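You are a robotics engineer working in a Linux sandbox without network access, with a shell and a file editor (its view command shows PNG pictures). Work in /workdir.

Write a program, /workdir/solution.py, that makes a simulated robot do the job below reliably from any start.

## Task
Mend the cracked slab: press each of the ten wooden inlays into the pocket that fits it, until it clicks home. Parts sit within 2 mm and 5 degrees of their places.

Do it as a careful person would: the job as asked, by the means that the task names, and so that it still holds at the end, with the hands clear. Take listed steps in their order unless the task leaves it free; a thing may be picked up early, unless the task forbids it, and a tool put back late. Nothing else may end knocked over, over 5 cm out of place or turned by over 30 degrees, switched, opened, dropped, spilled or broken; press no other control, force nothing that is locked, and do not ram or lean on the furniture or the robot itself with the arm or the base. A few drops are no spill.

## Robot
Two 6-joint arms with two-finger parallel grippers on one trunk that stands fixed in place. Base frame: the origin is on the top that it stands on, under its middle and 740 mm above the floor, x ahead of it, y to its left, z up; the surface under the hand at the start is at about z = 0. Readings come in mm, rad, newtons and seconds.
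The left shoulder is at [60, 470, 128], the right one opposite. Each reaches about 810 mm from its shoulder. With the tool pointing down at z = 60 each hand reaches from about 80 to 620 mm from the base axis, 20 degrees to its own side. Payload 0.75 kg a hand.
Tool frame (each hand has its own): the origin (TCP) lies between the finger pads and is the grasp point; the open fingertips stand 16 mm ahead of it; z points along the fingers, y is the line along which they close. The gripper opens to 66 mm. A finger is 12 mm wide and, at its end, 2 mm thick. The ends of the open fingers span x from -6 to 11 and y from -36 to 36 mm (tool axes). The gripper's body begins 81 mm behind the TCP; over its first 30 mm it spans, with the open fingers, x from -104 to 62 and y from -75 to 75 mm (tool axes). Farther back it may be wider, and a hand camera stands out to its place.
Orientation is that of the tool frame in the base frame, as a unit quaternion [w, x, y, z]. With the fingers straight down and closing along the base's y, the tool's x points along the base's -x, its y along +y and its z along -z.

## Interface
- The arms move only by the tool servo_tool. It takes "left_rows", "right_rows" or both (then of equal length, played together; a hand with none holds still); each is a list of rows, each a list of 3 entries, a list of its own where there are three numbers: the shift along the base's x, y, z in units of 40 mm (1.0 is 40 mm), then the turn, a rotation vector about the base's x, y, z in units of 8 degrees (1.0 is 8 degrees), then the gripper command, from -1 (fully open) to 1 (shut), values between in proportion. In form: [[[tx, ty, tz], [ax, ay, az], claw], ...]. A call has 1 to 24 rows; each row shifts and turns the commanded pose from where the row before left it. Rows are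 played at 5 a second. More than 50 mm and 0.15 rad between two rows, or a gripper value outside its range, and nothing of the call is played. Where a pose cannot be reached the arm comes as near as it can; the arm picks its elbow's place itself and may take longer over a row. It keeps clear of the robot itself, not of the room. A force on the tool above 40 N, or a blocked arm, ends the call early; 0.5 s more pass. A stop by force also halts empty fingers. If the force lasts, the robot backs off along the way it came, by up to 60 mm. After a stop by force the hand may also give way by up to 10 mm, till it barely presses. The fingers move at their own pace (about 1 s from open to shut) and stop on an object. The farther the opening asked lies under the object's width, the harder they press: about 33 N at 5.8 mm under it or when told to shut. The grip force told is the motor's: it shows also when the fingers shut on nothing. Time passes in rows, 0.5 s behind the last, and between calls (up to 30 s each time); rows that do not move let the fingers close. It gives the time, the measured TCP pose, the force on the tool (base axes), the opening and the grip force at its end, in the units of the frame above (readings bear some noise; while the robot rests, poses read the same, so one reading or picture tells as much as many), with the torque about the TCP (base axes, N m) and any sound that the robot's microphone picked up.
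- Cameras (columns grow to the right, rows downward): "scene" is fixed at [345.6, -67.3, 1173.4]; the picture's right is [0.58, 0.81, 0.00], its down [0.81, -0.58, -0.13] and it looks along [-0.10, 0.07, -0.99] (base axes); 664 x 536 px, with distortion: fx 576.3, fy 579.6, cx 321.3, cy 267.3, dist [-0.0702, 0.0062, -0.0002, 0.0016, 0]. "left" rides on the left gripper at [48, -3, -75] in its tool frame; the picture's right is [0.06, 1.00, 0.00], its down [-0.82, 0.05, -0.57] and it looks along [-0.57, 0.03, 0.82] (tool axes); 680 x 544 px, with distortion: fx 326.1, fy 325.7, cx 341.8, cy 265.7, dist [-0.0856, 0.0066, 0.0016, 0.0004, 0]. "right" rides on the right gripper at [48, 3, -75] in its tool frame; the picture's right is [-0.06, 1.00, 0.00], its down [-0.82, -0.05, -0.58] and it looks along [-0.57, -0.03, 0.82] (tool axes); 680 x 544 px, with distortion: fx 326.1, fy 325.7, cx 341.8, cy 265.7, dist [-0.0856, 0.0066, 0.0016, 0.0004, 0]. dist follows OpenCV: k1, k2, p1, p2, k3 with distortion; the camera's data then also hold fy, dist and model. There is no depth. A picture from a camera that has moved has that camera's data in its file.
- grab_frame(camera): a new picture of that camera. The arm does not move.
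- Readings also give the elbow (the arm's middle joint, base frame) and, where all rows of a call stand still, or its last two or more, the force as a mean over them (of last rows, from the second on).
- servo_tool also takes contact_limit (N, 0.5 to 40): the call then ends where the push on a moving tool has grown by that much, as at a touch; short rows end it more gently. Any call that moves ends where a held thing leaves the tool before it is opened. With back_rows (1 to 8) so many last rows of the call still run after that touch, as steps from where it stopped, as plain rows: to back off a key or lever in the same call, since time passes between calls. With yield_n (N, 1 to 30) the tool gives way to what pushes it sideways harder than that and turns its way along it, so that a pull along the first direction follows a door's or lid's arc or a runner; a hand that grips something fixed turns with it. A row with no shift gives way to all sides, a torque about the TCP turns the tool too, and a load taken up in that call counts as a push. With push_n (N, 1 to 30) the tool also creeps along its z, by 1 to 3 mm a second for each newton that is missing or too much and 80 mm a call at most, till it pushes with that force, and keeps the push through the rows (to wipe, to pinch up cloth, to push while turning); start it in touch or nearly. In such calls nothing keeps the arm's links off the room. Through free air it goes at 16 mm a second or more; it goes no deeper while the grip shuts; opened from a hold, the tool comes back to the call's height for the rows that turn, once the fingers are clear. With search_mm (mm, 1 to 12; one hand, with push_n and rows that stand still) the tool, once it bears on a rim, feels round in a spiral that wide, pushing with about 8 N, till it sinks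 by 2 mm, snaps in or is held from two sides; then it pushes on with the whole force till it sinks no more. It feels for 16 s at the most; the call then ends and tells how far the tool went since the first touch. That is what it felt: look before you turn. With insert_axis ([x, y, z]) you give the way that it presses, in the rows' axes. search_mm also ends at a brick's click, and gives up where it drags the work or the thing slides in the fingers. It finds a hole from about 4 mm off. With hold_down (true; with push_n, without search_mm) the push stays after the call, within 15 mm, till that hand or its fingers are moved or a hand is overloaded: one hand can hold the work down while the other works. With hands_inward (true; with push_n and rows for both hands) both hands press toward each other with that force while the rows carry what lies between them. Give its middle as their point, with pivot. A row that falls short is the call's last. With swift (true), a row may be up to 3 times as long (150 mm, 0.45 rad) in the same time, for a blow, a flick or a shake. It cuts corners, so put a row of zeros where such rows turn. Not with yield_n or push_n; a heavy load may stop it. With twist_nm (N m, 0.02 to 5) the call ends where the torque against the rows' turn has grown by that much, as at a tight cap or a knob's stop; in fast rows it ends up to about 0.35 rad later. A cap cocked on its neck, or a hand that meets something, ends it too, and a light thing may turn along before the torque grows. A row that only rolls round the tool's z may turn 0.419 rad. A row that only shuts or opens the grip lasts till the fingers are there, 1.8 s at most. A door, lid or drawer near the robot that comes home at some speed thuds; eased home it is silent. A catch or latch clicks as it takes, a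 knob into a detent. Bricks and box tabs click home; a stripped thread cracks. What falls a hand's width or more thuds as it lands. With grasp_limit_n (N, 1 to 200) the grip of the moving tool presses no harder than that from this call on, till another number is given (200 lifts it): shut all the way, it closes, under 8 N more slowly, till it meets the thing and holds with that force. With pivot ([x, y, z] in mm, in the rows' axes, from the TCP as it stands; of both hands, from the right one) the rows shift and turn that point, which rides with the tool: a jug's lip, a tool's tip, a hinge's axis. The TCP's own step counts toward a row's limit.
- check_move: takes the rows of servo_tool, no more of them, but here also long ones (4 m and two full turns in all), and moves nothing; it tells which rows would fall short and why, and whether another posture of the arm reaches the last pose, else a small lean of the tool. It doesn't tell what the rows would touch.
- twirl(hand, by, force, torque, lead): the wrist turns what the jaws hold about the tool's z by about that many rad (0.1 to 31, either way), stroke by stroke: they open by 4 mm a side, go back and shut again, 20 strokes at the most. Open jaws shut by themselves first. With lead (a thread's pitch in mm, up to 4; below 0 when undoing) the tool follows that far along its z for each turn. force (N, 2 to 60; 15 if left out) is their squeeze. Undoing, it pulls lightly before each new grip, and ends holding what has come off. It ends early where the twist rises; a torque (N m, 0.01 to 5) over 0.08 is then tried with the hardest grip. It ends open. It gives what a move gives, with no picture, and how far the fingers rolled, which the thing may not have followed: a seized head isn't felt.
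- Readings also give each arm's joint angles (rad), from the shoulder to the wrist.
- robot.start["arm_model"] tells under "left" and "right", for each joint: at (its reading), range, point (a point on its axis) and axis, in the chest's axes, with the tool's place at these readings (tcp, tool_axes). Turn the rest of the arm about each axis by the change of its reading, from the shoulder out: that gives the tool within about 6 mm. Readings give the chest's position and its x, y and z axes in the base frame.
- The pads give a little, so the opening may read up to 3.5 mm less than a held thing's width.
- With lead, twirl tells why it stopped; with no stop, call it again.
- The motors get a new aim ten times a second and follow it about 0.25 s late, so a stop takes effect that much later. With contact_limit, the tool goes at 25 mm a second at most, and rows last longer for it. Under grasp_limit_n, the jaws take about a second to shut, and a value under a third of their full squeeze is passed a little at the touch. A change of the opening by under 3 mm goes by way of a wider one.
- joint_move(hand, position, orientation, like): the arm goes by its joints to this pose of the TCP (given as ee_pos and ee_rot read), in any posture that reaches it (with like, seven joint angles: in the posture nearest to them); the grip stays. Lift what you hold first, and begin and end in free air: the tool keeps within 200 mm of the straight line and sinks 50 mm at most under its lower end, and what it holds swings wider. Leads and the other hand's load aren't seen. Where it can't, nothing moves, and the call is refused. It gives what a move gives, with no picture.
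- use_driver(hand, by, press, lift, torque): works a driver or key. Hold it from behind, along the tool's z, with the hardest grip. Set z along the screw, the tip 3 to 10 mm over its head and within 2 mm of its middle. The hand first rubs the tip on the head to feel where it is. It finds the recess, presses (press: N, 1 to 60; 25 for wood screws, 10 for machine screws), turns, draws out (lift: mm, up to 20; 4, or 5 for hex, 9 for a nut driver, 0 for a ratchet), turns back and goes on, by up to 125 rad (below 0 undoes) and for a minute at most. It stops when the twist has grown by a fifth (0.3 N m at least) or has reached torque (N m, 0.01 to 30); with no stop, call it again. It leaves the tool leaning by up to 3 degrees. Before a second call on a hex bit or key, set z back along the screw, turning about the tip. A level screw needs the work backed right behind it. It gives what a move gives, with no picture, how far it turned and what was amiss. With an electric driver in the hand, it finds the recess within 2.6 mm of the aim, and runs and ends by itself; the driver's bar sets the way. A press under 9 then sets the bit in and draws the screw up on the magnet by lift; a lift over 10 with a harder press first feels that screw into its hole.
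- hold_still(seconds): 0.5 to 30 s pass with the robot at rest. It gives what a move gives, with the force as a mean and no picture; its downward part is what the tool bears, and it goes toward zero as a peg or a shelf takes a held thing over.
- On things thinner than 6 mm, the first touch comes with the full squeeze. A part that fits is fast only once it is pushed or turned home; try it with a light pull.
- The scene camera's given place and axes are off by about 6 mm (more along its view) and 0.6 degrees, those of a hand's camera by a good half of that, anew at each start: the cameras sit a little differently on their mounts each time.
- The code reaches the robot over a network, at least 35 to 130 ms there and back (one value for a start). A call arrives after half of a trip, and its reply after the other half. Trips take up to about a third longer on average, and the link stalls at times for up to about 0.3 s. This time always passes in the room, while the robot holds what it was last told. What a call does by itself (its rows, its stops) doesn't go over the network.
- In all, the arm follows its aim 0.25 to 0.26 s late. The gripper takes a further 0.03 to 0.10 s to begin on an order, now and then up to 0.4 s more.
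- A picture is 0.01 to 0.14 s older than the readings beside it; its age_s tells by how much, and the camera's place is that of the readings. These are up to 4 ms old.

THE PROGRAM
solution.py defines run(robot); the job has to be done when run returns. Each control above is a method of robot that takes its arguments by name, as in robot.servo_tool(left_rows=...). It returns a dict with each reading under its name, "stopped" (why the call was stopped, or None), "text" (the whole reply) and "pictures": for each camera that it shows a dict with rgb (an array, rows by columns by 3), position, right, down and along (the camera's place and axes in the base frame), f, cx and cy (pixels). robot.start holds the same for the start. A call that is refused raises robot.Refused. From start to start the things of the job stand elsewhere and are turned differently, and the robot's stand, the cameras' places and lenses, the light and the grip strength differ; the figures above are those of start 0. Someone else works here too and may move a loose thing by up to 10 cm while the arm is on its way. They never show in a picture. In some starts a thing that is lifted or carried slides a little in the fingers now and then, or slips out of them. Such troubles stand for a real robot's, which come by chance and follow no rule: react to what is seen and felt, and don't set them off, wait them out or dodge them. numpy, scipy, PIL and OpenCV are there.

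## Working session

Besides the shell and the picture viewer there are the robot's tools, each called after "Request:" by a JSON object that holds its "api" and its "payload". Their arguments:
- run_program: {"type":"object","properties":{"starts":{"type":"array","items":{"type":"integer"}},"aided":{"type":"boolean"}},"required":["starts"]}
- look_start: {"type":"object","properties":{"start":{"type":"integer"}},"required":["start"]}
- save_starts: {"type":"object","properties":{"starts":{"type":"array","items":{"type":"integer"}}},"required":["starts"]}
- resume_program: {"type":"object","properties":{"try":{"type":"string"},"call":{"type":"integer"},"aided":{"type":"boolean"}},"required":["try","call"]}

Start 0 reads:
clock: 0.0
left_ee_pos: [316.7, 157.9, 253.5]
left_ee_rot: [-0.006, 0.002, 1.0, 0.008]
left_wrist_force: [-0.3, -0.1, -0.3]
left_torque: [0.0, 0.02, -0.02]
left_gripper_width: 66.0
left_grasp_force: 0.1
left_joint angles: [0.883, 0.176, 0.0, 1.262, 0.0, 1.724, 0.878]
left_elbow: [129.9, 384.0, 413.0]
right_ee_pos: [337.3, -97.7, 216.2]
right_ee_rot: [-0.008, -0.004, 1.0, -0.008]
right_wrist_force: [0.6, 1.4, 0.2]
right_torque: [-0.01, 0.01, 0.01]
right_gripper_width: 66.0
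right_grasp_force: 0.0
right_joint angles: [0.929, 0.396, 0.0, 1.063, 0.002, 1.707, 0.92]
right_elbow: [162.0, -333.0, 381.9]
chest position: [-0.0, 0.2, 127.8]
chest axes: [[1.0, 0.0004, 0.0], [-0.0004, 1.0, 0.0], [0.0, 0.0, 1.0]]
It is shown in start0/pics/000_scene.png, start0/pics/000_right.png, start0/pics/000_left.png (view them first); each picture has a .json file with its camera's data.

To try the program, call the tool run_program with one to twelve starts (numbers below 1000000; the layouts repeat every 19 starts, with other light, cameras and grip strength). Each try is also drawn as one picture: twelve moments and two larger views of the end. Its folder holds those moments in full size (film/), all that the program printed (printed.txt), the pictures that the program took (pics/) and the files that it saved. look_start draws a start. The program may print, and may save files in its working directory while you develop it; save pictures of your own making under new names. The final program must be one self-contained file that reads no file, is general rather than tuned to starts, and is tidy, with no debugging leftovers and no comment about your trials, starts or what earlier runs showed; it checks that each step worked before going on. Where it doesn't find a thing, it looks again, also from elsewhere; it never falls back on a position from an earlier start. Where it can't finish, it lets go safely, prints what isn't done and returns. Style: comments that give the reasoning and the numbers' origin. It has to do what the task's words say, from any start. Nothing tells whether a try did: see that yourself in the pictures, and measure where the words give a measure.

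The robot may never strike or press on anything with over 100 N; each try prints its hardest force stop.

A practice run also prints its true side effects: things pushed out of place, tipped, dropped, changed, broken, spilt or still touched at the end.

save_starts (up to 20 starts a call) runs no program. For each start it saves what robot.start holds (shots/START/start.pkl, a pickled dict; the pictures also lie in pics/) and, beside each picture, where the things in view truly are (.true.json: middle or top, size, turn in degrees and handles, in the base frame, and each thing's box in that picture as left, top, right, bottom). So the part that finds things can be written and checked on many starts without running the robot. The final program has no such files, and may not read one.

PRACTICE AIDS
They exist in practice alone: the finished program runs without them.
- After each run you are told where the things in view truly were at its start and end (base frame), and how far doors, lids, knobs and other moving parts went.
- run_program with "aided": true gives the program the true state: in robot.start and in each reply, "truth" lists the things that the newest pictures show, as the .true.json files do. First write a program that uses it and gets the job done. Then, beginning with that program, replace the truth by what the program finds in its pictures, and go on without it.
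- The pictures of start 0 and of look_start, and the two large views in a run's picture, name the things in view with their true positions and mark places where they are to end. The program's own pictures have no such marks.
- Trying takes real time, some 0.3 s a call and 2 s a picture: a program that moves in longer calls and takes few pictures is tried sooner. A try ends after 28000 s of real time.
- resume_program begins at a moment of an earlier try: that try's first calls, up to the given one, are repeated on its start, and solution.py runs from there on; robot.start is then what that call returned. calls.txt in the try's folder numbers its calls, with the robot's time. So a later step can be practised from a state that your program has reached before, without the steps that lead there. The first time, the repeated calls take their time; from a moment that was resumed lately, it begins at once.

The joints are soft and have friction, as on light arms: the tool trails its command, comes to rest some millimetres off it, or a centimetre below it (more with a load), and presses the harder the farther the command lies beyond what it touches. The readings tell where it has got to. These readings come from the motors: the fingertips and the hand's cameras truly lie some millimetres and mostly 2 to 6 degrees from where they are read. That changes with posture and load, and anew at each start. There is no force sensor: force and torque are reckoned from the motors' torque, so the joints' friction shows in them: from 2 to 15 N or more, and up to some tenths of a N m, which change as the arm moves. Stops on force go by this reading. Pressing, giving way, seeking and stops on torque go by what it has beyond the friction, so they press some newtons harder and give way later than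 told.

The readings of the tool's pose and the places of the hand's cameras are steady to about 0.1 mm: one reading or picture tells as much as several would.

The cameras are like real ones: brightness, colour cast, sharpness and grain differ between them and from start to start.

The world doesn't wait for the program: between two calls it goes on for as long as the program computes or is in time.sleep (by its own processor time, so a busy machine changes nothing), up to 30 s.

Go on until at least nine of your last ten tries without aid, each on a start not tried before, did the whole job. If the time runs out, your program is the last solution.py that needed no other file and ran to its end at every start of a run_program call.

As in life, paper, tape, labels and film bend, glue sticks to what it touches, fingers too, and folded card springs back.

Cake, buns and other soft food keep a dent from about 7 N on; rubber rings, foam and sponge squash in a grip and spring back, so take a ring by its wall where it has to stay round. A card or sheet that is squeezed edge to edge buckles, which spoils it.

```bash
cd /workdir; ls -laR . | head -50; cat start0/pics/*.json; nproc; free -g; python3 -c "import cv2, scipy, numpy; print(cv2.__version__, scipy.__version__, numpy.__version__)"
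```

```text
.:
total 16
drwxr-xr-x  4 agent agent 4096 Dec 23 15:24 .
drwxr-xr-x 22 root  root  4096 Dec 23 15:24 ..
drwxr-xr-x  2 agent agent 4096 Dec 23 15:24 pics
drwxr-xr-x  3 agent agent 4096 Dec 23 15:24 start0

./pics:
total 8
drwxr-xr-x 2 agent agent 4096 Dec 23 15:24 .
drwxr-xr-x 4 agent agent 4096 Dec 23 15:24 ..

./start0:
total 12
drwxr-xr-x 3 agent agent 4096 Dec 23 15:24 .
drwxr-xr-x 4 agent agent 4096 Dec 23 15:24 ..
drwxr-xr-x 2 agent agent 4096 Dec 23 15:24 pics

./start0/pics:
total 1292
drwxr-xr-x 2 agent agent   4096 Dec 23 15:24 .
drwxr-xr-x 3 agent agent   4096 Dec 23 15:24 ..
-rw-r--r-- 1 agent agent    272 Jan  1  1970 000_left.json
-rw-r--r-- 1 agent agent 491593 Jan  1  1970 000_left.png
-rw-r--r-- 1 agent agent    273 Jan  1  1970 000_right.json
-rw-r--r-- 1 agent agent 391861 Jan  1  1970 000_right.png
-rw-r--r-- 1 agent agent    273 Jan  1  1970 000_scene.json
-rw-r--r-- 1 agent agent 412297 Jan  1  1970 000_scene.png
{"position": [269.8, 153.4, 328.3], "right": [-0.0559, 0.9983, 0.0178], "down": [0.824, 0.0361, 0.5655], "along": [0.5639, 0.0462, -0.8246], "f": 326.1, "cx": 341.8, "cy": 265.7, "fy": 325.7, "dist": [-0.0856, 0.0066, 0.0016, 0.0004, 0], "model": "radial", "age_s": 0.048}{"position": [290.3, -95.0, 292.0], "right": [0.0512, 0.9986, -0.016], "down": [0.8251, -0.0332, 0.564], "along": [0.5626, -0.0421, -0.8256], "f": 326.1, "cx": 341.8, "cy": 265.7, "fy": 325.7, "dist": [-0.0856, 0.0066, 0.0016, 0.0004, 0], "model": "radial", "age_s": 0.019}{"position": [345.6, -67.3, 1173.4], "right": [0.5802, 0.8145, 0.0], "down": [0.8078, -0.5754, -0.128], "along": [-0.1042, 0.0743, -0.9918], "f": 576.3, "cx": 321.3, "cy": 267.3, "fy": 579.6, "dist": [-0.0702, 0.0062, -0.0002, 0.0016, 0], "model": "radial", "age_s": 0.078}2
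               total        used        free      shared  buff/cache   available
Mem:               3           0           3           0           0           3
Swap:              0           0           0
4.12.0 1.16.1 2.3.5
```

View /workdir/start0/pics/000_scene.png

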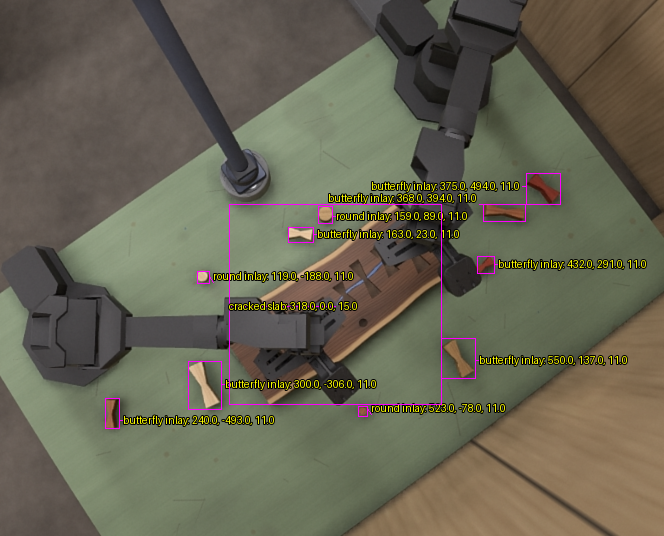

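View /workdir/start0/pics/000_right.png

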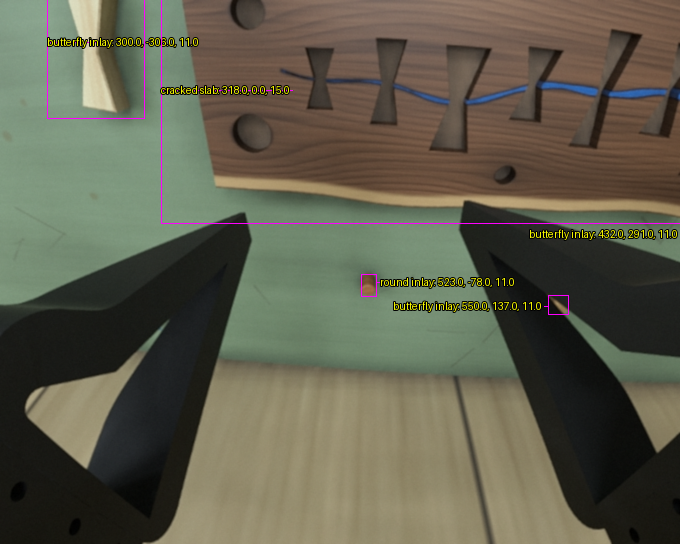

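View /workdir/start0/pics/000_left.png

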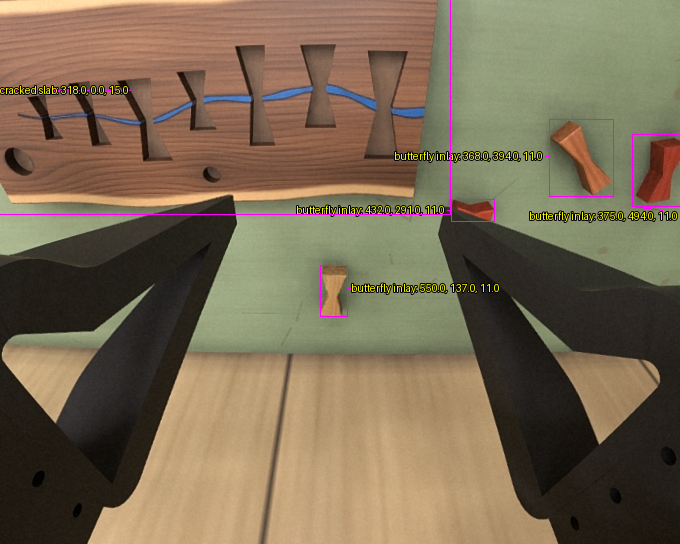

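Request:
{"api": "save_starts", "payload": {"starts": [0,1,2,3,4,5,6,7,8,9,10,11,12,13,14,15,16,17,18]}}

```text
shots/0: start.pkl, pics/000_scene.true.json, pics/000_right.true.json, pics/000_left.true.json
shots/1: start.pkl, pics/000_scene.true.json, pics/000_right.true.json, pics/000_left.true.json
shots/2: start.pkl, pics/000_scene.true.json, pics/000_right.true.json, pics/000_left.true.json
shots/3: start.pkl, pics/000_scene.true.json, pics/000_right.true.json, pics/000_left.true.json
shots/4: start.pkl, pics/000_scene.true.json, pics/000_right.true.json, pics/000_left.true.json
shots/5: start.pkl, pics/000_scene.true.json, pics/000_right.true.json, pics/000_left.true.json
shots/6: start.pkl, pics/000_scene.true.json, pics/000_right.true.json, pics/000_left.true.json
shots/7: start.pkl, pics/000_scene.true.json, pics/000_right.true.json, pics/000_left.true.json
shots/8: start.pkl, pics/000_scene.true.json, pics/000_right.true.json, pics/000_left.true.json
shots/9: start.pkl, pics/000_scene.true.json, pics/000_right.true.json, pics/000_left.true.json
shots/10: start.pkl, pics/000_scene.true.json, pics/000_right.true.json, pics/000_left.true.json
shots/11: start.pkl, pics/000_scene.true.json, pics/000_right.true.json, pics/000_left.true.json
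shots/12: start.pkl, pics/000_scene.true.json, pics/000_right.true.json, pics/000_left.true.json
shots/13: start.pkl, pics/000_scene.true.json, pics/000_right.true.json, pics/000_left.true.json
shots/14: start.pkl, pics/000_scene.true.json, pics/000_right.true.json, pics/000_left.true.json
shots/15: start.pkl, pics/000_scene.true.json, pics/000_right.true.json, pics/000_left.true.json
shots/16: start.pkl, pics/000_scene.true.json, pics/000_right.true.json, pics/000_left.true.json
shots/17: start.pkl, pics/000_scene.true.json, pics/000_right.true.json, pics/000_left.true.json
shots/18: start.pkl, pics/000_scene.true.json, pics/000_right.true.json, pics/000_left.true.json
```

```bash
cd /workdir; ls -R shots/0; cat shots/0/pics/000_scene.true.json; echo; python3 -c "
import pickle
d=pickle.load(open('shots/0/start.pkl','rb'))
for k,v in d.items():
    if k=='pictures':
        for c,p in v.items(): print(c,{a:(b if a!='rgb' else b.shape) for a,b in p.items()})
    else: print(k,v)
"
```

```text
shots/0:
pics
start.pkl

shots/0/pics:
000_left.json
000_left.png
000_left.true.json
000_right.json
000_right.png
000_right.true.json
000_scene.json
000_scene.png
000_scene.true.json
{"time_s": 0.0, "things": [{"name": "butterfly inlay", "centre": [300.0, -306.0, 11.0], "size": [31.0, 88.0, 22.0], "yaw": 79.0, "tilt": 0, "foot_top_z": [0.0, 22.0], "box": [188, 361, 221, 409]}, {"name": "butterfly inlay", "centre": [375.0, 494.0, 11.0], "size": [27.0, 64.0, 22.0], "yaw": -77.0, "tilt": 0, "foot_top_z": [0.0, 22.0], "box": [526, 173, 560, 204]}, {"name": "butterfly inlay", "centre": [368.0, 394.0, 11.0], "size": [23.0, 80.0, 22.0], "yaw": 138.0, "tilt": 0, "foot_top_z": [0.0, 22.0], "box": [483, 204, 525, 221]}, {"name": "butterfly inlay", "centre": [163.0, 23.0, 11.0], "size": [24.0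, 48.0, 22.0], "yaw": 138.0, "tilt": 0, "foot_top_z": [0.0, 22.0], "box": [288, 227, 313, 242]}, {"name": "butterfly inlay", "centre": [550.0, 137.0, 11.0], "size": [30.0, 72.0, 22.0], "yaw": 86.0, "tilt": 0, "foot_top_z": [0.0, 22.0], "box": [441, 338, 475, 378]}, {"name": "butterfly inlay", "centre": [240.0, -493.0, 11.0], "size": [20.0, 56.0, 22.0], "yaw": -126.0, "tilt": 0, "foot_top_z": [0.0, 22.0], "box": [105, 398, 119, 428]}, {"name": "butterfly inlay", "centre": [432.0, 291.0, 11.0], "size": [19.0, 40.0, 22.0], "yaw": 178.0, "tilt": 0, "foot_top_z": [0.0, 22.0], "box": [477, 256, 494, 273]}, {"name": "round inlay", "centre": [159.0, 89.0, 11.0], "size": [30.0, 30.0, 22.0], "yaw": 60.0, "tilt": 0, "foot_top_z": [0.0, 22.0], "box": [318, 206, 332, 223]}, {"name": "round inlay", "centre": [119.0, -188.0, 11.0], "size": [22.0, 22.0, 22.0], "yaw": 9.0, "tilt": 0, "foot_top_z": [0.0, 22.0], "box": [197, 271, 209, 283]}, {"name": "round inlay", "centre": [523.0, -78.0, 11.0], "size": [16.0, 16.0, 22.0], "yaw": -71.0, "tilt": 0, "foot_top_z": [0.0, 22.0], "box": [358, 406, 367, 416]}, {"name": "cracked slab", "centre": [318.0, 0.0, 15.0], "size": [440.0, 196.0, 30.0], "yaw": -90.0, "tilt": 0, "foot_top_z": [0.0, 30.0], "box": [229, 204, 441, 404]}]}
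stopped None
text clock: 0.0
left_ee_pos: [316.7, 157.9, 253.5]
left_ee_rot: [-0.006, 0.002, 1.0, 0.008]
left_wrist_force: [-0.3, -0.1, -0.3]
left_torque: [0.0, 0.02, -0.02]
left_gripper_width: 66.0
left_grasp_force: 0.1
left_joint angles: [0.883, 0.176, 0.0, 1.262, 0.0, 1.724, 0.878]
left_elbow: [129.9, 384.0, 413.0]
right_ee_pos: [337.3, -97.7, 216.2]
right_ee_rot: [-0.008, -0.004, 1.0, -0.008]
right_wrist_force: [0.6, 1.4, 0.2]
right_torque: [-0.01, 0.01, 0.01]
right_gripper_width: 66.0
right_grasp_force: 0.0
right_joint angles: [0.929, 0.396, 0.0, 1.063, 0.002, 1.707, 0.92]
right_elbow: [162.0, -333.0, 381.9]
chest position: [-0.0, 0.2, 127.8]
chest axes: [[1.0, 0.0004, 0.0], [-0.0004, 1.0, 0.0], [0.0, 0.0, 1.0]]
clock 0.0
left_ee_pos [316.7, 157.9, 253.5]
left_ee_rot [-0.006, 0.002, 1.0, 0.008]
left_wrist_force [-0.3, -0.1, -0.3]
left_torque [0.0, 0.02, -0.02]
left_gripper_width 66.0
left_grasp_force 0.1
left_joint angles [0.883, 0.176, 0.0, 1.262, 0.0, 1.724, 0.878]
left_elbow [129.9, 384.0, 413.0]
right_ee_pos [337.3, -97.7, 216.2]
right_ee_rot [-0.008, -0.004, 1.0, -0.008]
right_wrist_force [0.6, 1.4, 0.2]
right_torque [-0.01, 0.01, 0.01]
right_gripper_width 66.0
right_grasp_force 0.0
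right_joint angles [0.929, 0.396, 0.0, 1.063, 0.002, 1.707, 0.92]
right_elbow [162.0, -333.0, 381.9]
chest position [-0.0, 0.2, 127.8]
chest axes [[1.0, 0.0004, 0.0], [-0.0004, 1.0, 0.0], [0.0, 0.0, 1.0]]
scene {'position': array([ 345.6,  -67.3, 1173.4]), 'right': array([0.5802, 0.8145, 0.    ]), 'down': array([ 0.8078, -0.5754, -0.128 ]), 'along': array([-0.1042,  0.0743, -0.9918]), 'f': 576.3, 'cx': 321.3, 'cy': 267.3, 'fy': 579.6, 'dist': array([-0.0702,  0.0062, -0.0002,  0.0016,  0.    ]), 'model': 'radial', 'age_s': 0.078, 'rgb': (536, 664, 3)}
right {'position': array([290.3, -95. , 292. ]), 'right': array([ 0.0512,  0.9986, -0.016 ]), 'down': array([ 0.8251, -0.0332,  0.564 ]), 'along': array([ 0.5626, -0.0421, -0.8256]), 'f': 326.1, 'cx': 341.8, 'cy': 265.7, 'fy': 325.7, 'dist': array([-0.0856,  0.0066,  0.0016,  0.0004,  0.    ]), 'model': 'radial', 'age_s': 0.019, 'rgb': (544, 680, 3)}
left {'position': array([269.8, 153.4, 328.3]), 'right': array([-0.0559,  0.9983,  0.0178]), 'down': array([0.824 , 0.0361, 0.5655]), 'along': array([ 0.5639,  0.0462, -0.8246]), 'f': 326.1, 'cx': 341.8, 'cy': 265.7, 'fy': 325.7, 'dist': array([-0.0856,  0.0066,  0.0016,  0.0004,  0.    ]), 'model': 'radial', 'age_s': 0.048, 'rgb': (544, 680, 3)}
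arm_model {'left': {'at': [0.88261, 0.17541, 0.0, 1.26205, 0.00035, 1.72473, 0.87842], 'range': [[-3.05433, 3.05433], [-1.81514, 1.22173], [0.0, 0.0], [0.03491, 3.10669], [-3.05433, 3.05433], [-1.8326, 2.19911], [-3.05433, 3.05433]], 'point': [[60.0, 470.0, -48.0], [60.0, 470.0, 0.0], [60.0, 470.0, 0.0], [130.5, 384.3, 285.0], [256.4, 231.2, 311.6], [319.4, 154.6, 324.9], [318.0, 156.3, 220.2]], 'axis': [[0.0, 0.0, -1.0], [0.7724, 0.6352, 0.0], [0.0, 0.0, 0.0], [0.7724, 0.6352, 0.0], [-0.6296, 0.7655, -0.1328], [0.7724, 0.6351, -0.0004], [0.0135, -0.0158, 0.9998]], 'slides': [False, False, False, False, False, False, False], 'tcp': [316.7, 157.8, 125.2], 'tool_axes': [[-0.9999, 0.0033, 0.0128], [0.0035, 0.9999, 0.0157], [-0.0127, 0.0158, -0.9998]]}, 'right': {'at': [0.92904, 0.39532, 0.0, 1.06256, 0.00262, 1.70623, 0.91944], 'range': [[-3.05433, 3.05433], [-1.81514, 1.22173], [0.0, 0.0], [0.03491, 3.10669], [-3.05433, 3.05433], [-1.8326, 2.19911], [-3.05433, 3.05433]], 'point': [[60.0, -470.0, -48.0], [60.0, -470.0, 0.0], [60.0, -470.0, 0.0], [162.1, -333.4, 254.0], [281.0, -174.2, 276.5], [340.5, -94.6, 287.7], [338.9, -96.4, 183.0]], 'axis': [[0.0, 0.0, 1.0], [-0.8011, 0.5986, 0.0], [0.0, 0.0, 0.0], [-0.8011, 0.5986, 0.0], [0.5948, 0.796, 0.1126], [-0.8012, 0.5983, 0.0025], [-0.0155, -0.0166, -0.9997]], 'slides': [False, False, False, False, False, False, False], 'tcp': [337.5, -97.9, 88.1], 'tool_axes': [[-0.9998, -0.0091, 0.0149], [-0.0093, 0.9998, -0.0165], [-0.0148, -0.0166, -0.9998]]}}
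```

```bash
cd /workdir; mkdir -p v; python3 -c "
import pickle,cv2,numpy as np
ims=[]
for s in range(19):
    d=pickle.load(open(f'shots/{s}/start.pkl','rb'))
    p=d['pictures']['scene']
    im=p['rgb'][:,:,::-1].copy()
    print(s,im.shape,p['position'],p['along'],p['f'],d['left_ee_pos'],d['right_ee_pos'])
    im=cv2.resize(im,(664,536))
    cv2.putText(im,str(s),(10,30),0,1,(0,255,255),2)
    ims.append(im)
ims.append(ims[0]*0)
for k in range(0,18,6):
    cv2.imwrite(f'v/m{k}.png',np.vstack([np.hstack(ims[k:k+3]),np.hstack(ims[k+3:k+6])]))
"
```

```text
0 (536, 664, 3) [ 345.6  -67.3 1173.4] [-0.1042  0.0743 -0.9918] 576.3 [316.7, 157.9, 253.5] [337.3, -97.7, 216.2]
1 (536, 664, 3) [ 395.8 -117.2 1522.4] [-0.1577  0.0711 -0.9849] 681.1 [331.3, 119.4, 217.0] [335.2, -106.7, 216.2]
2 (536, 664, 3) [ 457.3  173.2 1491.9] [-0.1092 -0.0716 -0.9914] 614.2 [397.7, 307.4, 243.1] [287.2, -6.6, 215.4]
3 (536, 664, 3) [ 404.6 -205.8 1468. ] [-0.1658  0.1154 -0.9794] 659.9 [320.9, 149.6, 254.1] [319.3, -151.2, 258.2]
4 (536, 664, 3) [ 460.6   82.  1480.4] [-0.1023 -0.0679 -0.9924] 681.1 [329.7, 125.7, 216.8] [322.4, -143.9, 264.0]
5 (536, 664, 3) [ 519.2   70.8 1488.4] [-0.1448 -0.0927 -0.9851] 662.0 [331.1, 120.5, 216.2] [321.7, -145.0, 251.3]
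6 (536, 664, 3) [ 468.   152.7 1432.7] [-0.1067 -0.1102 -0.9882] 681.1 [327.7, 131.3, 216.6] [309.0, -169.5, 241.6]
7 (536, 664, 3) [ 463.6   84.5 1047.6] [-0.2312 -0.0893 -0.9688] 495.0 [336.3, 106.6, 216.1] [321.1, -144.2, 216.7]
8 (536, 664, 3) [ 142.9 -318.4 1032.4] [ 0.0615  0.3243 -0.944 ] 590.9 [360.8, 209.8, 217.4] [334.9, -107.2, 247.7]
9 (536, 664, 3) [ 429.3  327.6 1039.6] [-0.0966 -0.3115 -0.9453] 478.0 [334.2, 114.3, 265.2] [319.2, -150.3, 248.9]
10 (536, 664, 3) [ 621.2 -105.7 1086.4] [-0.2696  0.1472 -0.9517] 501.2 [275.0, 89.5, 274.9] [321.6, -143.6, 217.3]
11 (536, 664, 3) [ 504.9 -562.9 1456.1] [-0.0787  0.3458 -0.935 ] 536.6 [290.8, 201.9, 283.6] [329.6, -122.5, 216.3]
12 (536, 664, 3) [ 227.6    8.5 1511.2] [ 0.1301  0.0738 -0.9888] 681.1 [411.9, 404.4, 270.2] [287.2, -13.4, 215.0]
13 (536, 664, 3) [ 347.6  -12.  1132. ] [-0.1694  0.0355 -0.9849] 522.1 [307.5, 176.2, 287.4] [327.3, -129.1, 216.8]
14 (536, 664, 3) [ 365.5   93.7 1148.8] [-0.1517 -0.0589 -0.9867] 497.6 [318.8, 331.1, 303.7] [348.9, -37.4, 215.2]
15 (536, 664, 3) [557.1 207.2 966.8] [-0.3011 -0.202  -0.932 ] 602.4 [307.1, 175.2, 249.0] [338.2, -94.4, 216.2]
16 (536, 664, 3) [ 118.1  204.1 1506.1] [ 0.0555 -0.1166 -0.9916] 681.1 [320.3, 268.6, 301.4] [338.6, -93.4, 216.2]
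17 (536, 664, 3) [ 170.5 -230.2 1033.6] [ 0.2061  0.2826 -0.9368] 476.3 [348.9, 230.0, 217.1] [336.1, -102.6, 216.2]
18 (536, 664, 3) [ 206.5  288.  1524. ] [-0.0211 -0.156  -0.9875] 591.1 [275.9, 223.3, 303.0] [345.3, -64.4, 215.7]
```

View /workdir/v/m0.png

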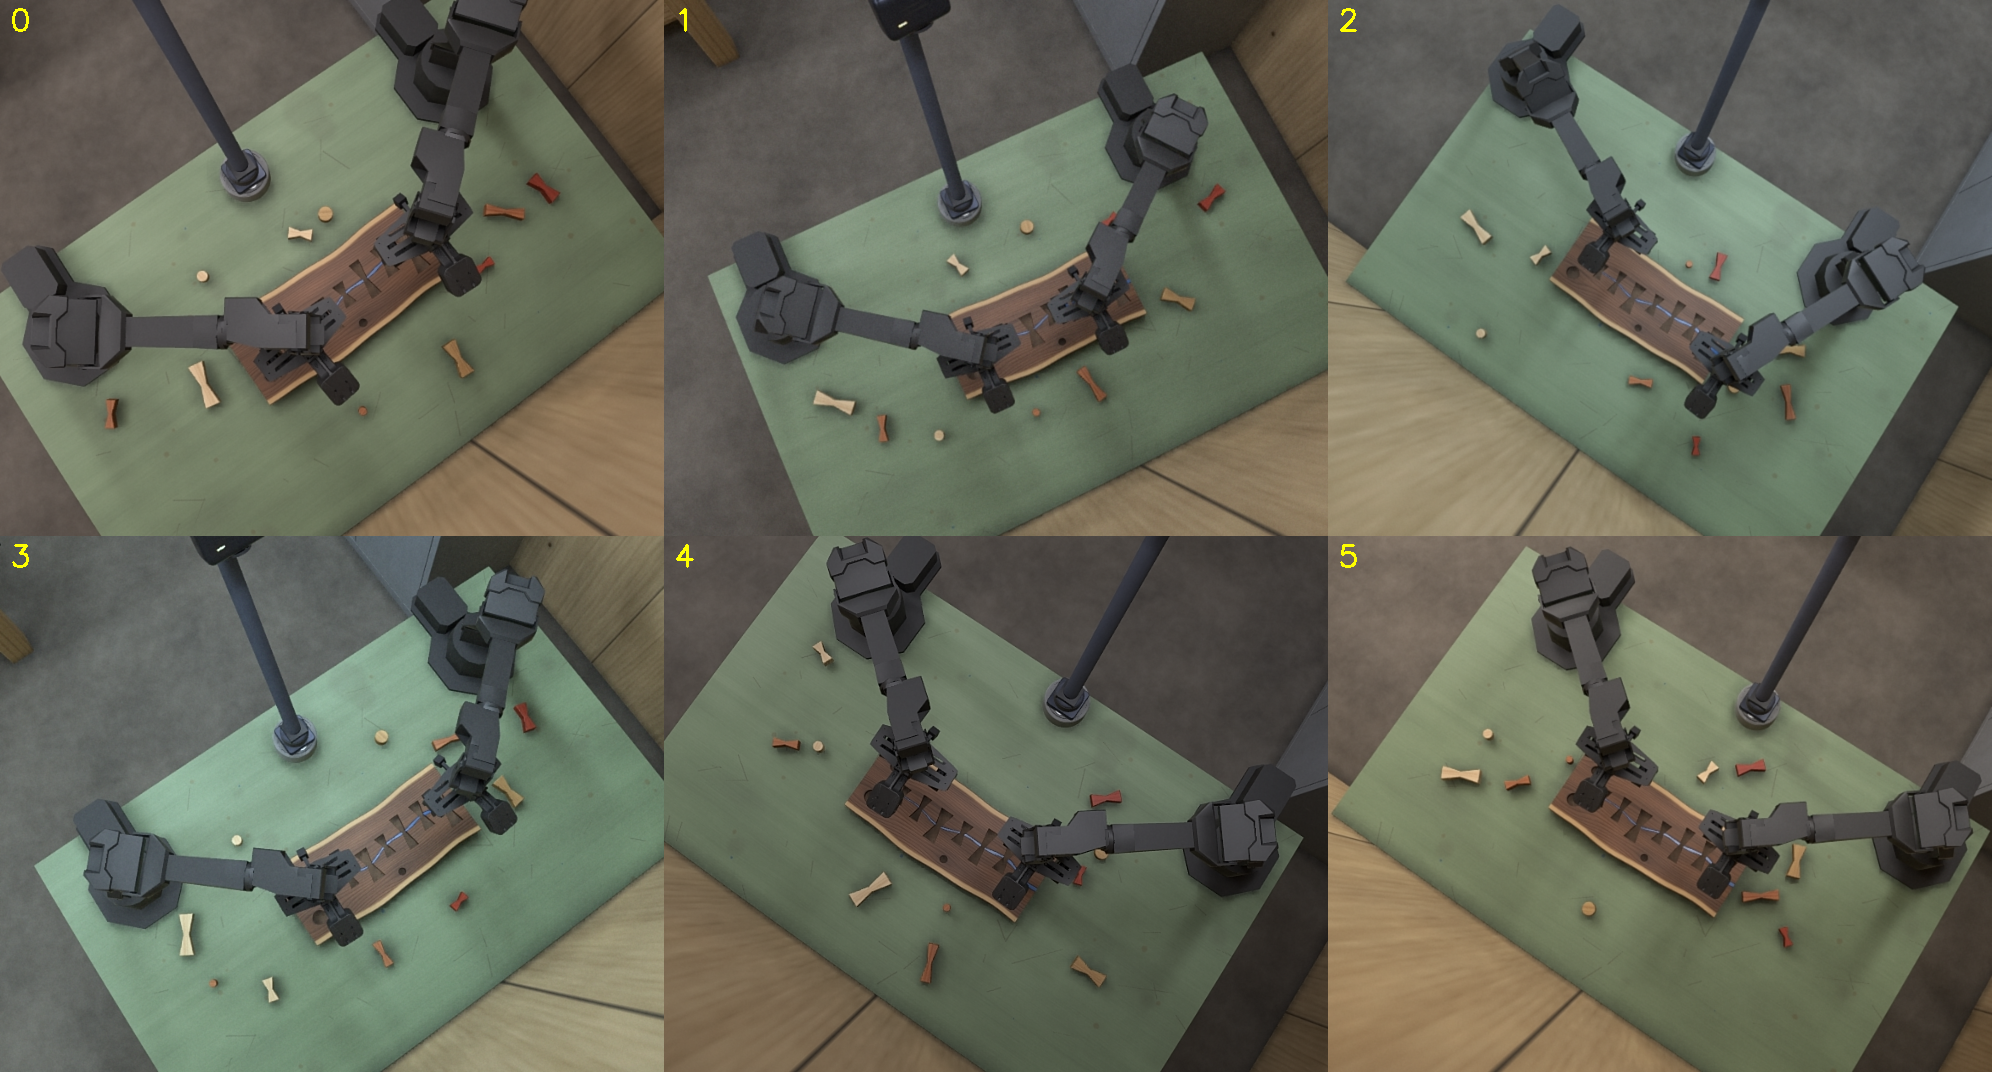

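View /workdir/v/m6.png

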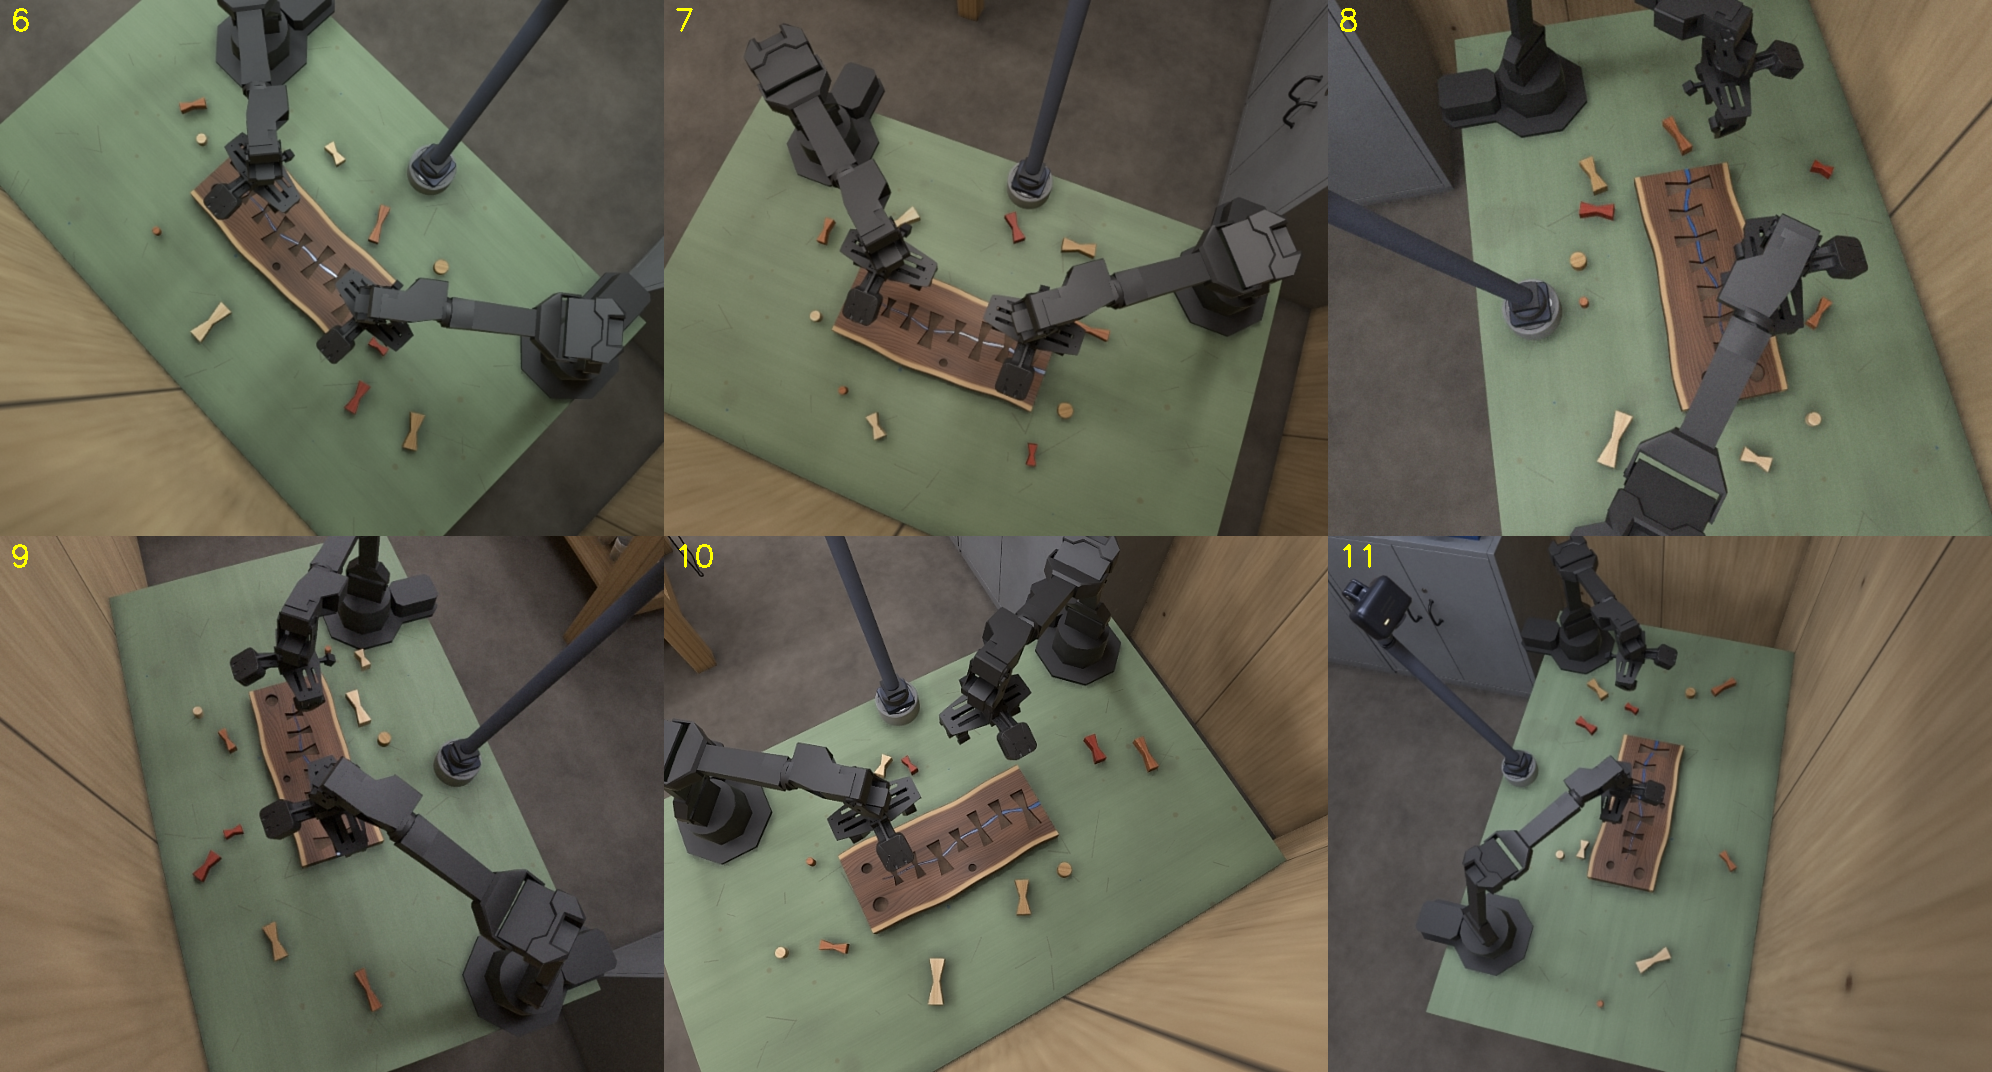

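View /workdir/v/m12.png

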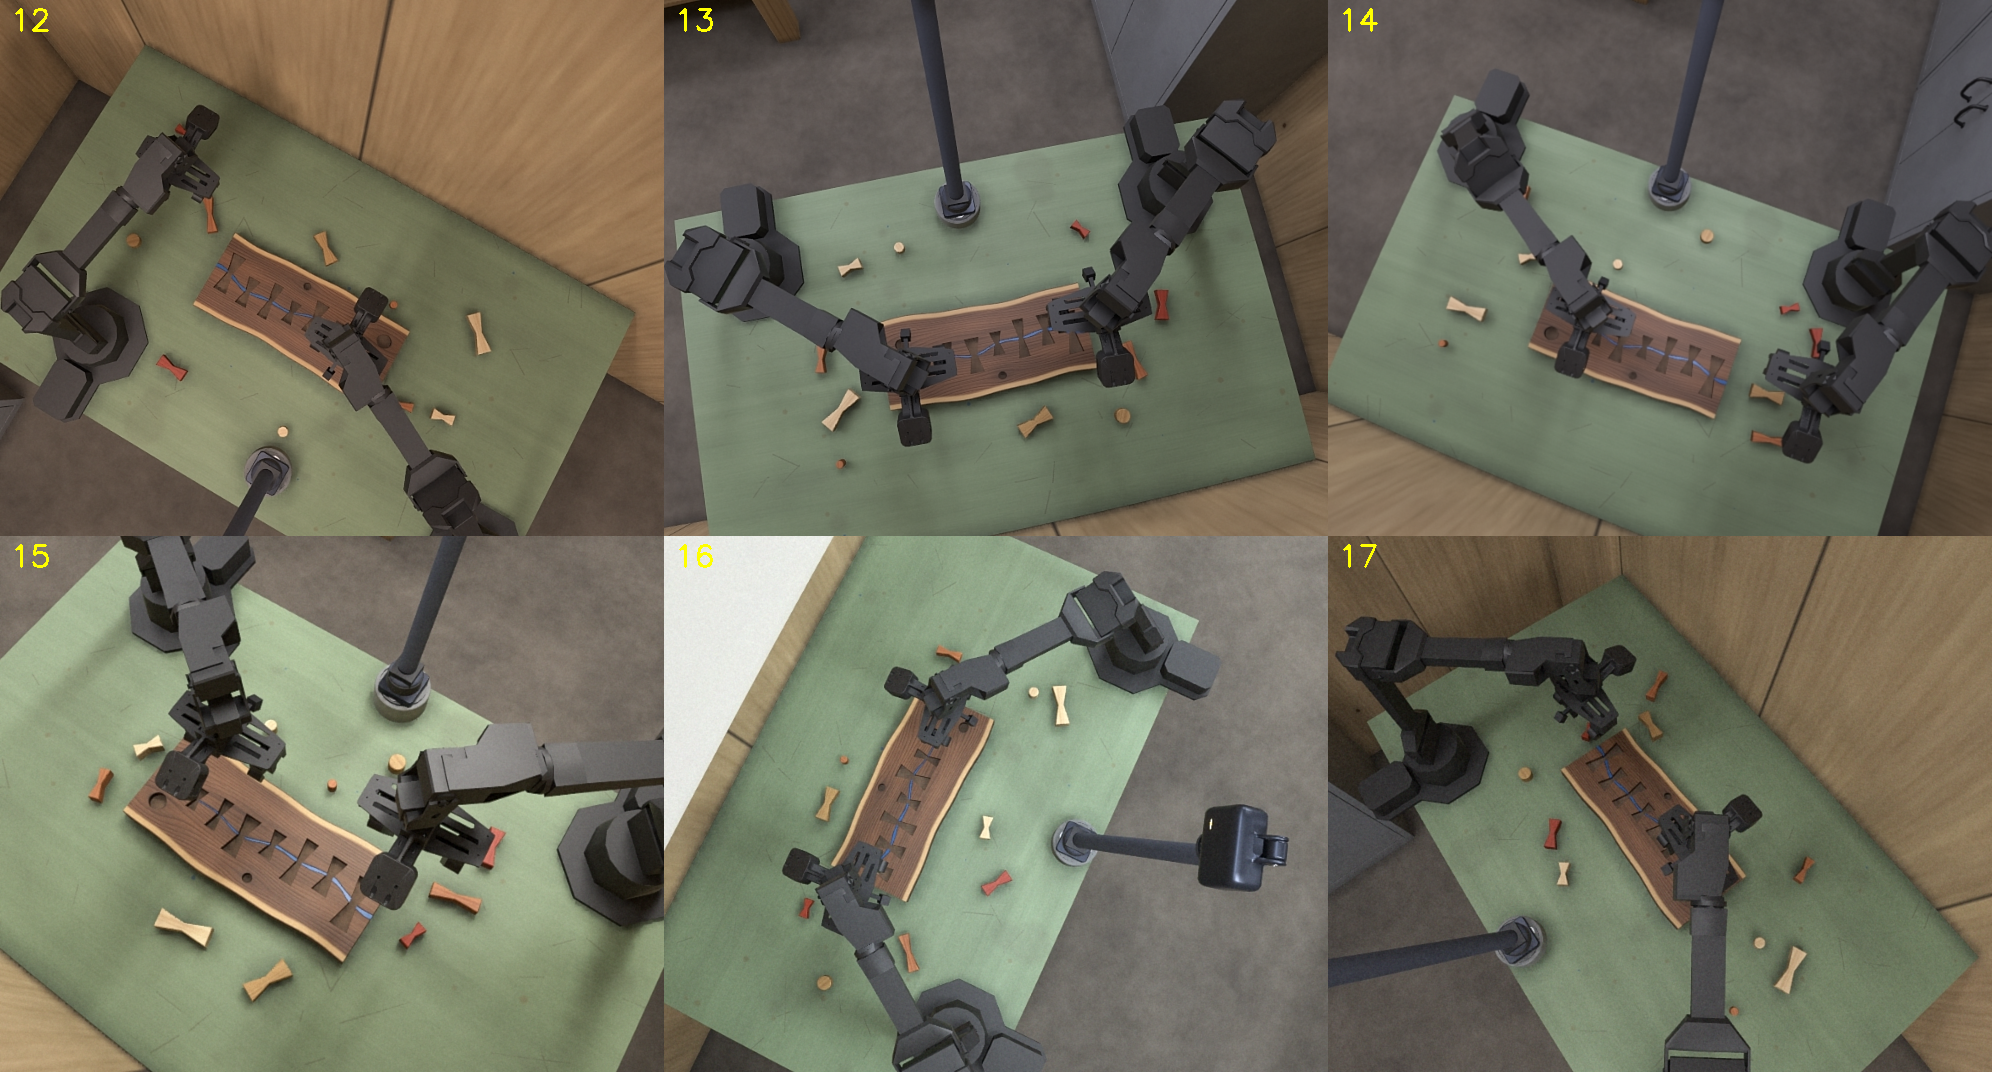

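```bash
cd /workdir; python3 -c "
import json
for s in range(19):
    d=json.load(open(f'shots/{s}/pics/000_scene.true.json'))
    print('start',s)
    for t in d['things']: print('   ',t['name'][:9],t['centre'],t['size'],t['yaw'],t['tilt'])
" | awk '{printf "%s%s", $0, (\$1=="start"?"\n":"\n")}' 2>/dev/null || python3 -c "
import json
for s in range(19):
    d=json.load(open(f'shots/{s}/pics/000_scene.true.json'))
    print('start',s, '; '.join('%s %d,%d %dx%dx%d y%d'%(t['name'][0],*t['centre'][:2],*t['size'],t['yaw']) for t in d['things']))
"
```

```text
start 0 b 300,-306 31x88x22 y79; b 375,494 27x64x22 y-77; b 368,394 23x80x22 y138; b 163,23 24x48x22 y138; b 550,137 30x72x22 y86; b 240,-493 20x56x22 y-126; b 432,291 19x40x22 y178; r 159,89 30x30x22 y60; r 119,-188 22x22x22 y9; r 523,-78 16x16x22 y-71; c 318,0 440x196x30 y-90
start 1 b 289,-440 31x88x22 y-41; b 234,536 27x64x22 y19; b 492,93 23x80x22 y101; b 127,-64 24x48x22 y110; b 409,353 30x72x22 y133; b 384,-365 20x56x22 y-109; b 180,295 19x40x22 y-164; r 114,116 30x30x22 y-10; r 450,-259 22x22x22 y-126; r 496,-45 16x16x22 y82; c 318,50 440x196x30 y-90
start 2 b 451,-348 31x88x22 y-15; b 200,201 27x64x22 y-75; b 378,515 23x80x22 y-48; b 419,-174 24x48x22 y-107; b 272,452 30x72x22 y29; b 533,197 20x56x22 y25; b 584,389 19x40x22 y-58; r 418,388 30x30x22 y147; r 655,-185 22x22x22 y55; r 235,139 16x16x22 y-74; c 368,100 440x196x30 y-90
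start 3 b 226,-440 31x88x22 y-122; b 258,470 27x64x22 y-106; b 201,293 23x80x22 y168; b 425,-355 24x48x22 y74; b 374,328 30x72x22 y-83; b 501,-114 20x56x22 y-95; b 506,88 19x40x22 y13; r 107,166 30x30x22 y13; r 117,-237 22x22x22 y174; r 345,-449 16x16x22 y54; c 318,0 440x196x30 y-90
start 4 b 572,-122 31x88x22 y67; b 126,188 27x64x22 y-137; b 627,69 23x80x22 y111; b 208,-514 24x48x22 y-22; b 454,356 30x72x22 y-1; b 420,-459 20x56x22 y27; b 296,231 19x40x22 y108; r 229,243 30x30x22 y88; r 385,-396 22x22x22 y10; r 512,34 16x16x22 y-13; c 368,-50 440x196x30 y-90
start 5 b 504,-486 31x88x22 y-153; b 128,62 27x64x22 y-135; b 360,232 23x80x22 y-144; b 190,-14 24x48x22 y79; b 252,259 30x72x22 y109; b 448,-365 20x56x22 y-132; b 406,326 19x40x22 y-41; r 592,-69 30x30x22 y118; r 392,-489 22x22x22 y-43; r 338,-295 16x16x22 y-87; c 368,-50 440x196x30 y-90
start 6 b 559,-90 31x88x22 y91; b 447,230 27x64x22 y106; b 162,6 23x80x22 y116; b 122,-171 24x48x22 y-11; b 412,358 30x72x22 y122; b 269,-468 20x56x22 y-121; b 344,187 19x40x22 y9; r 133,161 30x30x22 y-56; r 307,-396 22x22x22 y-41; r 513,-313 16x16x22 y171; c 318,-100 440x196x30 y-90
start 7 b 186,-237 31x88x22 y-126; b 103,4 27x64x22 y130; b 258,230 23x80x22 y4; b 598,-108 24x48x22 y-45; b 96,151 30x72x22 y-170; b 264,-384 20x56x22 y94; b 533,202 19x40x22 y105; r 429,235 30x30x22 y126; r 443,-319 22x22x22 y-94; r 559,-200 16x16x22 y126; c 368,-50 440x196x30 y-90
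start 8 b 106,-244 31x88x22 y-31; b 143,173 27x64x22 y-106; b 327,308 23x80x22 y-162; b 328,-320 24x48x22 y-123; b 147,250 30x72x22 y14; b 501,-99 20x56x22 y133; b 592,181 19x40x22 y-127; r 93,79 30x30x22 y13; r 440,-276 22x22x22 y126; r 91,-1 16x16x22 y73; c 318,0 440x196x30 y-90
start 9 b 167,-207 31x88x22 y3; b 601,55 27x64x22 y127; b 355,394 23x80x22 y-172; b 111,-334 24x48x22 y-175; b 505,249 30x72x22 y5; b 487,-219 20x56x22 y-166; b 528,-1 19x40x22 y93; r 136,-111 30x30x22 y-73; r 537,-315 22x22x22 y-144; r 185,-387 16x16x22 y99; c 318,-100 440x196x30 y-90
start 10 b 599,-198 31x88x22 y-119; b 319,354 27x64x22 y82; b 386,452 23x80x22 y83; b 126,-97 24x48x22 y-137; b 535,38 30x72x22 y64; b 440,-356 20x56x22 y144; b 153,-43 19x40x22 y99; r 527,145 30x30x22 y54; r 401,-458 22x22x22 y34; r 253,-330 16x16x22 y68; c 368,-50 440x196x30 y-90
start 11 b 494,-445 31x88x22 y-52; b 152,184 27x64x22 y65; b 540,408 23x80x22 y-46; b 241,-196 24x48x22 y-2; b 154,315 30x72x22 y-129; b 641,-143 20x56x22 y-137; b 275,270 19x40x22 y69; r 441,363 30x30x22 y-25; r 183,-224 22x22x22 y90; r 385,-578 16x16x22 y82; c 368,-50 440x196x30 y-90
start 12 b 479,-256 31x88x22 y-46; b 83,292 27x64x22 y176; b 416,394 23x80x22 y129; b 282,-271 24x48x22 y-170; b 477,130 30x72x22 y-38; b 260,-177 20x56x22 y12; b 552,546 19x40x22 y-6; r 280,514 30x30x22 y135; r 85,14 22x22x22 y-50; r 442,-62 16x16x22 y54; c 318,100 440x196x30 y-90
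start 13 b 386,-325 31x88x22 y40; b 305,393 27x64x22 y-103; b 407,305 23x80x22 y103; b 91,-258 24x48x22 y-168; b 489,70 30x72x22 y23; b 275,-351 20x56x22 y-102; b 106,256 19x40x22 y-53; r 515,253 30x30x22 y-23; r 69,-145 22x22x22 y-159; r 495,-345 16x16x22 y178; c 318,0 440x196x30 y-90
start 14 b 429,-340 31x88x22 y1; b 220,437 27x64x22 y112; b 457,403 23x80x22 y8; b 266,-248 24x48x22 y34; b 367,365 30x72x22 y5; b 139,-316 20x56x22 y108; b 168,355 19x40x22 y31; r 76,121 30x30x22 y-5; r 211,-50 22x22x22 y37; r 521,-361 16x16x22 y1; c 368,50 440x196x30 y-90
start 15 b 551,-68 31x88x22 y-167; b 165,274 27x64x22 y-81; b 272,265 23x80x22 y12; b 338,-318 24x48x22 y59; b 541,89 30x72x22 y67; b 440,-342 20x56x22 y-71; b 360,239 19x40x22 y75; r 122,65 30x30x22 y69; r 185,-159 22x22x22 y171; r 218,-6 16x16x22 y-3; c 368,-50 440x196x30 y-90
start 16 b 155,-268 31x88x22 y29; b 116,150 27x64x22 y-32; b 223,365 23x80x22 y-137; b 188,52 24x48x22 y-163; b 528,155 30x72x22 y7; b 435,-270 20x56x22 y-84; b 465,377 19x40x22 y7; r 358,500 30x30x22 y66; r 223,-269 22x22x22 y86; r 539,52 16x16x22 y-13; c 368,50 440x196x30 y-90
start 17 b 408,-370 31x88x22 y114; b 177,158 27x64x22 y137; b 594,329 23x80x22 y-62; b 148,67 24x48x22 y142; b 513,247 30x72x22 y172; b 569,-235 20x56x22 y108; b 383,323 19x40x22 y123; r 203,319 30x30x22 y93; r 392,-292 22x22x22 y165; r 267,-361 16x16x22 y69; c 368,50 440x196x30 y-90
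start 18 b 50,-273 31x88x22 y171; b 62,185 27x64x22 y-123; b 360,480 23x80x22 y120; b 216,-300 24x48x22 y-62; b 223,379 30x72x22 y141; b 449,-262 20x56x22 y-10; b 66,89 19x40x22 y29; r 270,295 30x30x22 y143; r 447,-326 22x22x22 y0; r 399,-246 16x16x22 y125; c 318,0 440x196x30 y-90Traceback (most recent call last):
  File "<string>", line 6, in <module>
    for t in d['things']: print('   ',t['name'][:9],t['centre'],t['size'],t['yaw'],t['tilt'])
                          ~~~~~^^^^^^^^^^^^^^^^^^^^^^^^^^^^^^^^^^^^^^^^^^^^^^^^^^^^^^^^^^^^^^
BrokenPipeError: [Errno 32] Broken pipe
```

```bash
cd /workdir; python3 -c "
import pickle,cv2,numpy as np
ims=[]
for s in [0,1,2,3,7,10]:
    d=pickle.load(open(f'shots/{s}/start.pkl','rb'))
    for c in ['right','left']:
        p=d['pictures'][c]
        im=p['rgb'][:,:,::-1].copy()
        print(s,c,im.shape,p['f'],p['fy'],p['cx'],p['cy'],p['dist'])
        cv2.putText(im,str(s)+c,(10,530),0,1,(0,255,255),2)
        ims.append(im)
for k in range(0,12,6):
    cv2.imwrite(f'v/h{k}.png',np.vstack([np.hstack(ims[k:k+3]),np.hstack(ims[k+3:k+6])]))
d=pickle.load(open(f'shots/0/start.pkl','rb'))
im=d['pictures']['right']['rgb'][:230,150:,::-1]
cv2.imwrite('v/z.png',cv2.resize(im,None,fx=3,fy=3,interpolation=cv2.INTER_CUBIC))
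"
```

```text
0 right (544, 680, 3) 326.1 325.7 341.8 265.7 [-0.0856  0.0066  0.0016  0.0004  0.    ]
0 left (544, 680, 3) 326.1 325.7 341.8 265.7 [-0.0856  0.0066  0.0016  0.0004  0.    ]
1 right (544, 680, 3) 326.1 325.7 341.8 265.7 [-0.0856  0.0066  0.0016  0.0004  0.    ]
1 left (544, 680, 3) 326.1 325.7 341.8 265.7 [-0.0856  0.0066  0.0016  0.0004  0.    ]
2 right (544, 680, 3) 326.1 325.7 341.8 265.7 [-0.0856  0.0066  0.0016  0.0004  0.    ]
2 left (544, 680, 3) 326.1 325.7 341.8 265.7 [-0.0856  0.0066  0.0016  0.0004  0.    ]
3 right (544, 680, 3) 326.1 325.7 341.8 265.7 [-0.0856  0.0066  0.0016  0.0004  0.    ]
3 left (544, 680, 3) 326.1 325.7 341.8 265.7 [-0.0856  0.0066  0.0016  0.0004  0.    ]
7 right (544, 680, 3) 326.1 325.7 341.8 265.7 [-0.0856  0.0066  0.0016  0.0004  0.    ]
7 left (544, 680, 3) 326.1 325.7 341.8 265.7 [-0.0856  0.0066  0.0016  0.0004  0.    ]
10 right (544, 680, 3) 326.1 325.7 341.8 265.7 [-0.0856  0.0066  0.0016  0.0004  0.    ]
10 left (544, 680, 3) 326.1 325.7 341.8 265.7 [-0.0856  0.0066  0.0016  0.0004  0.    ]
```

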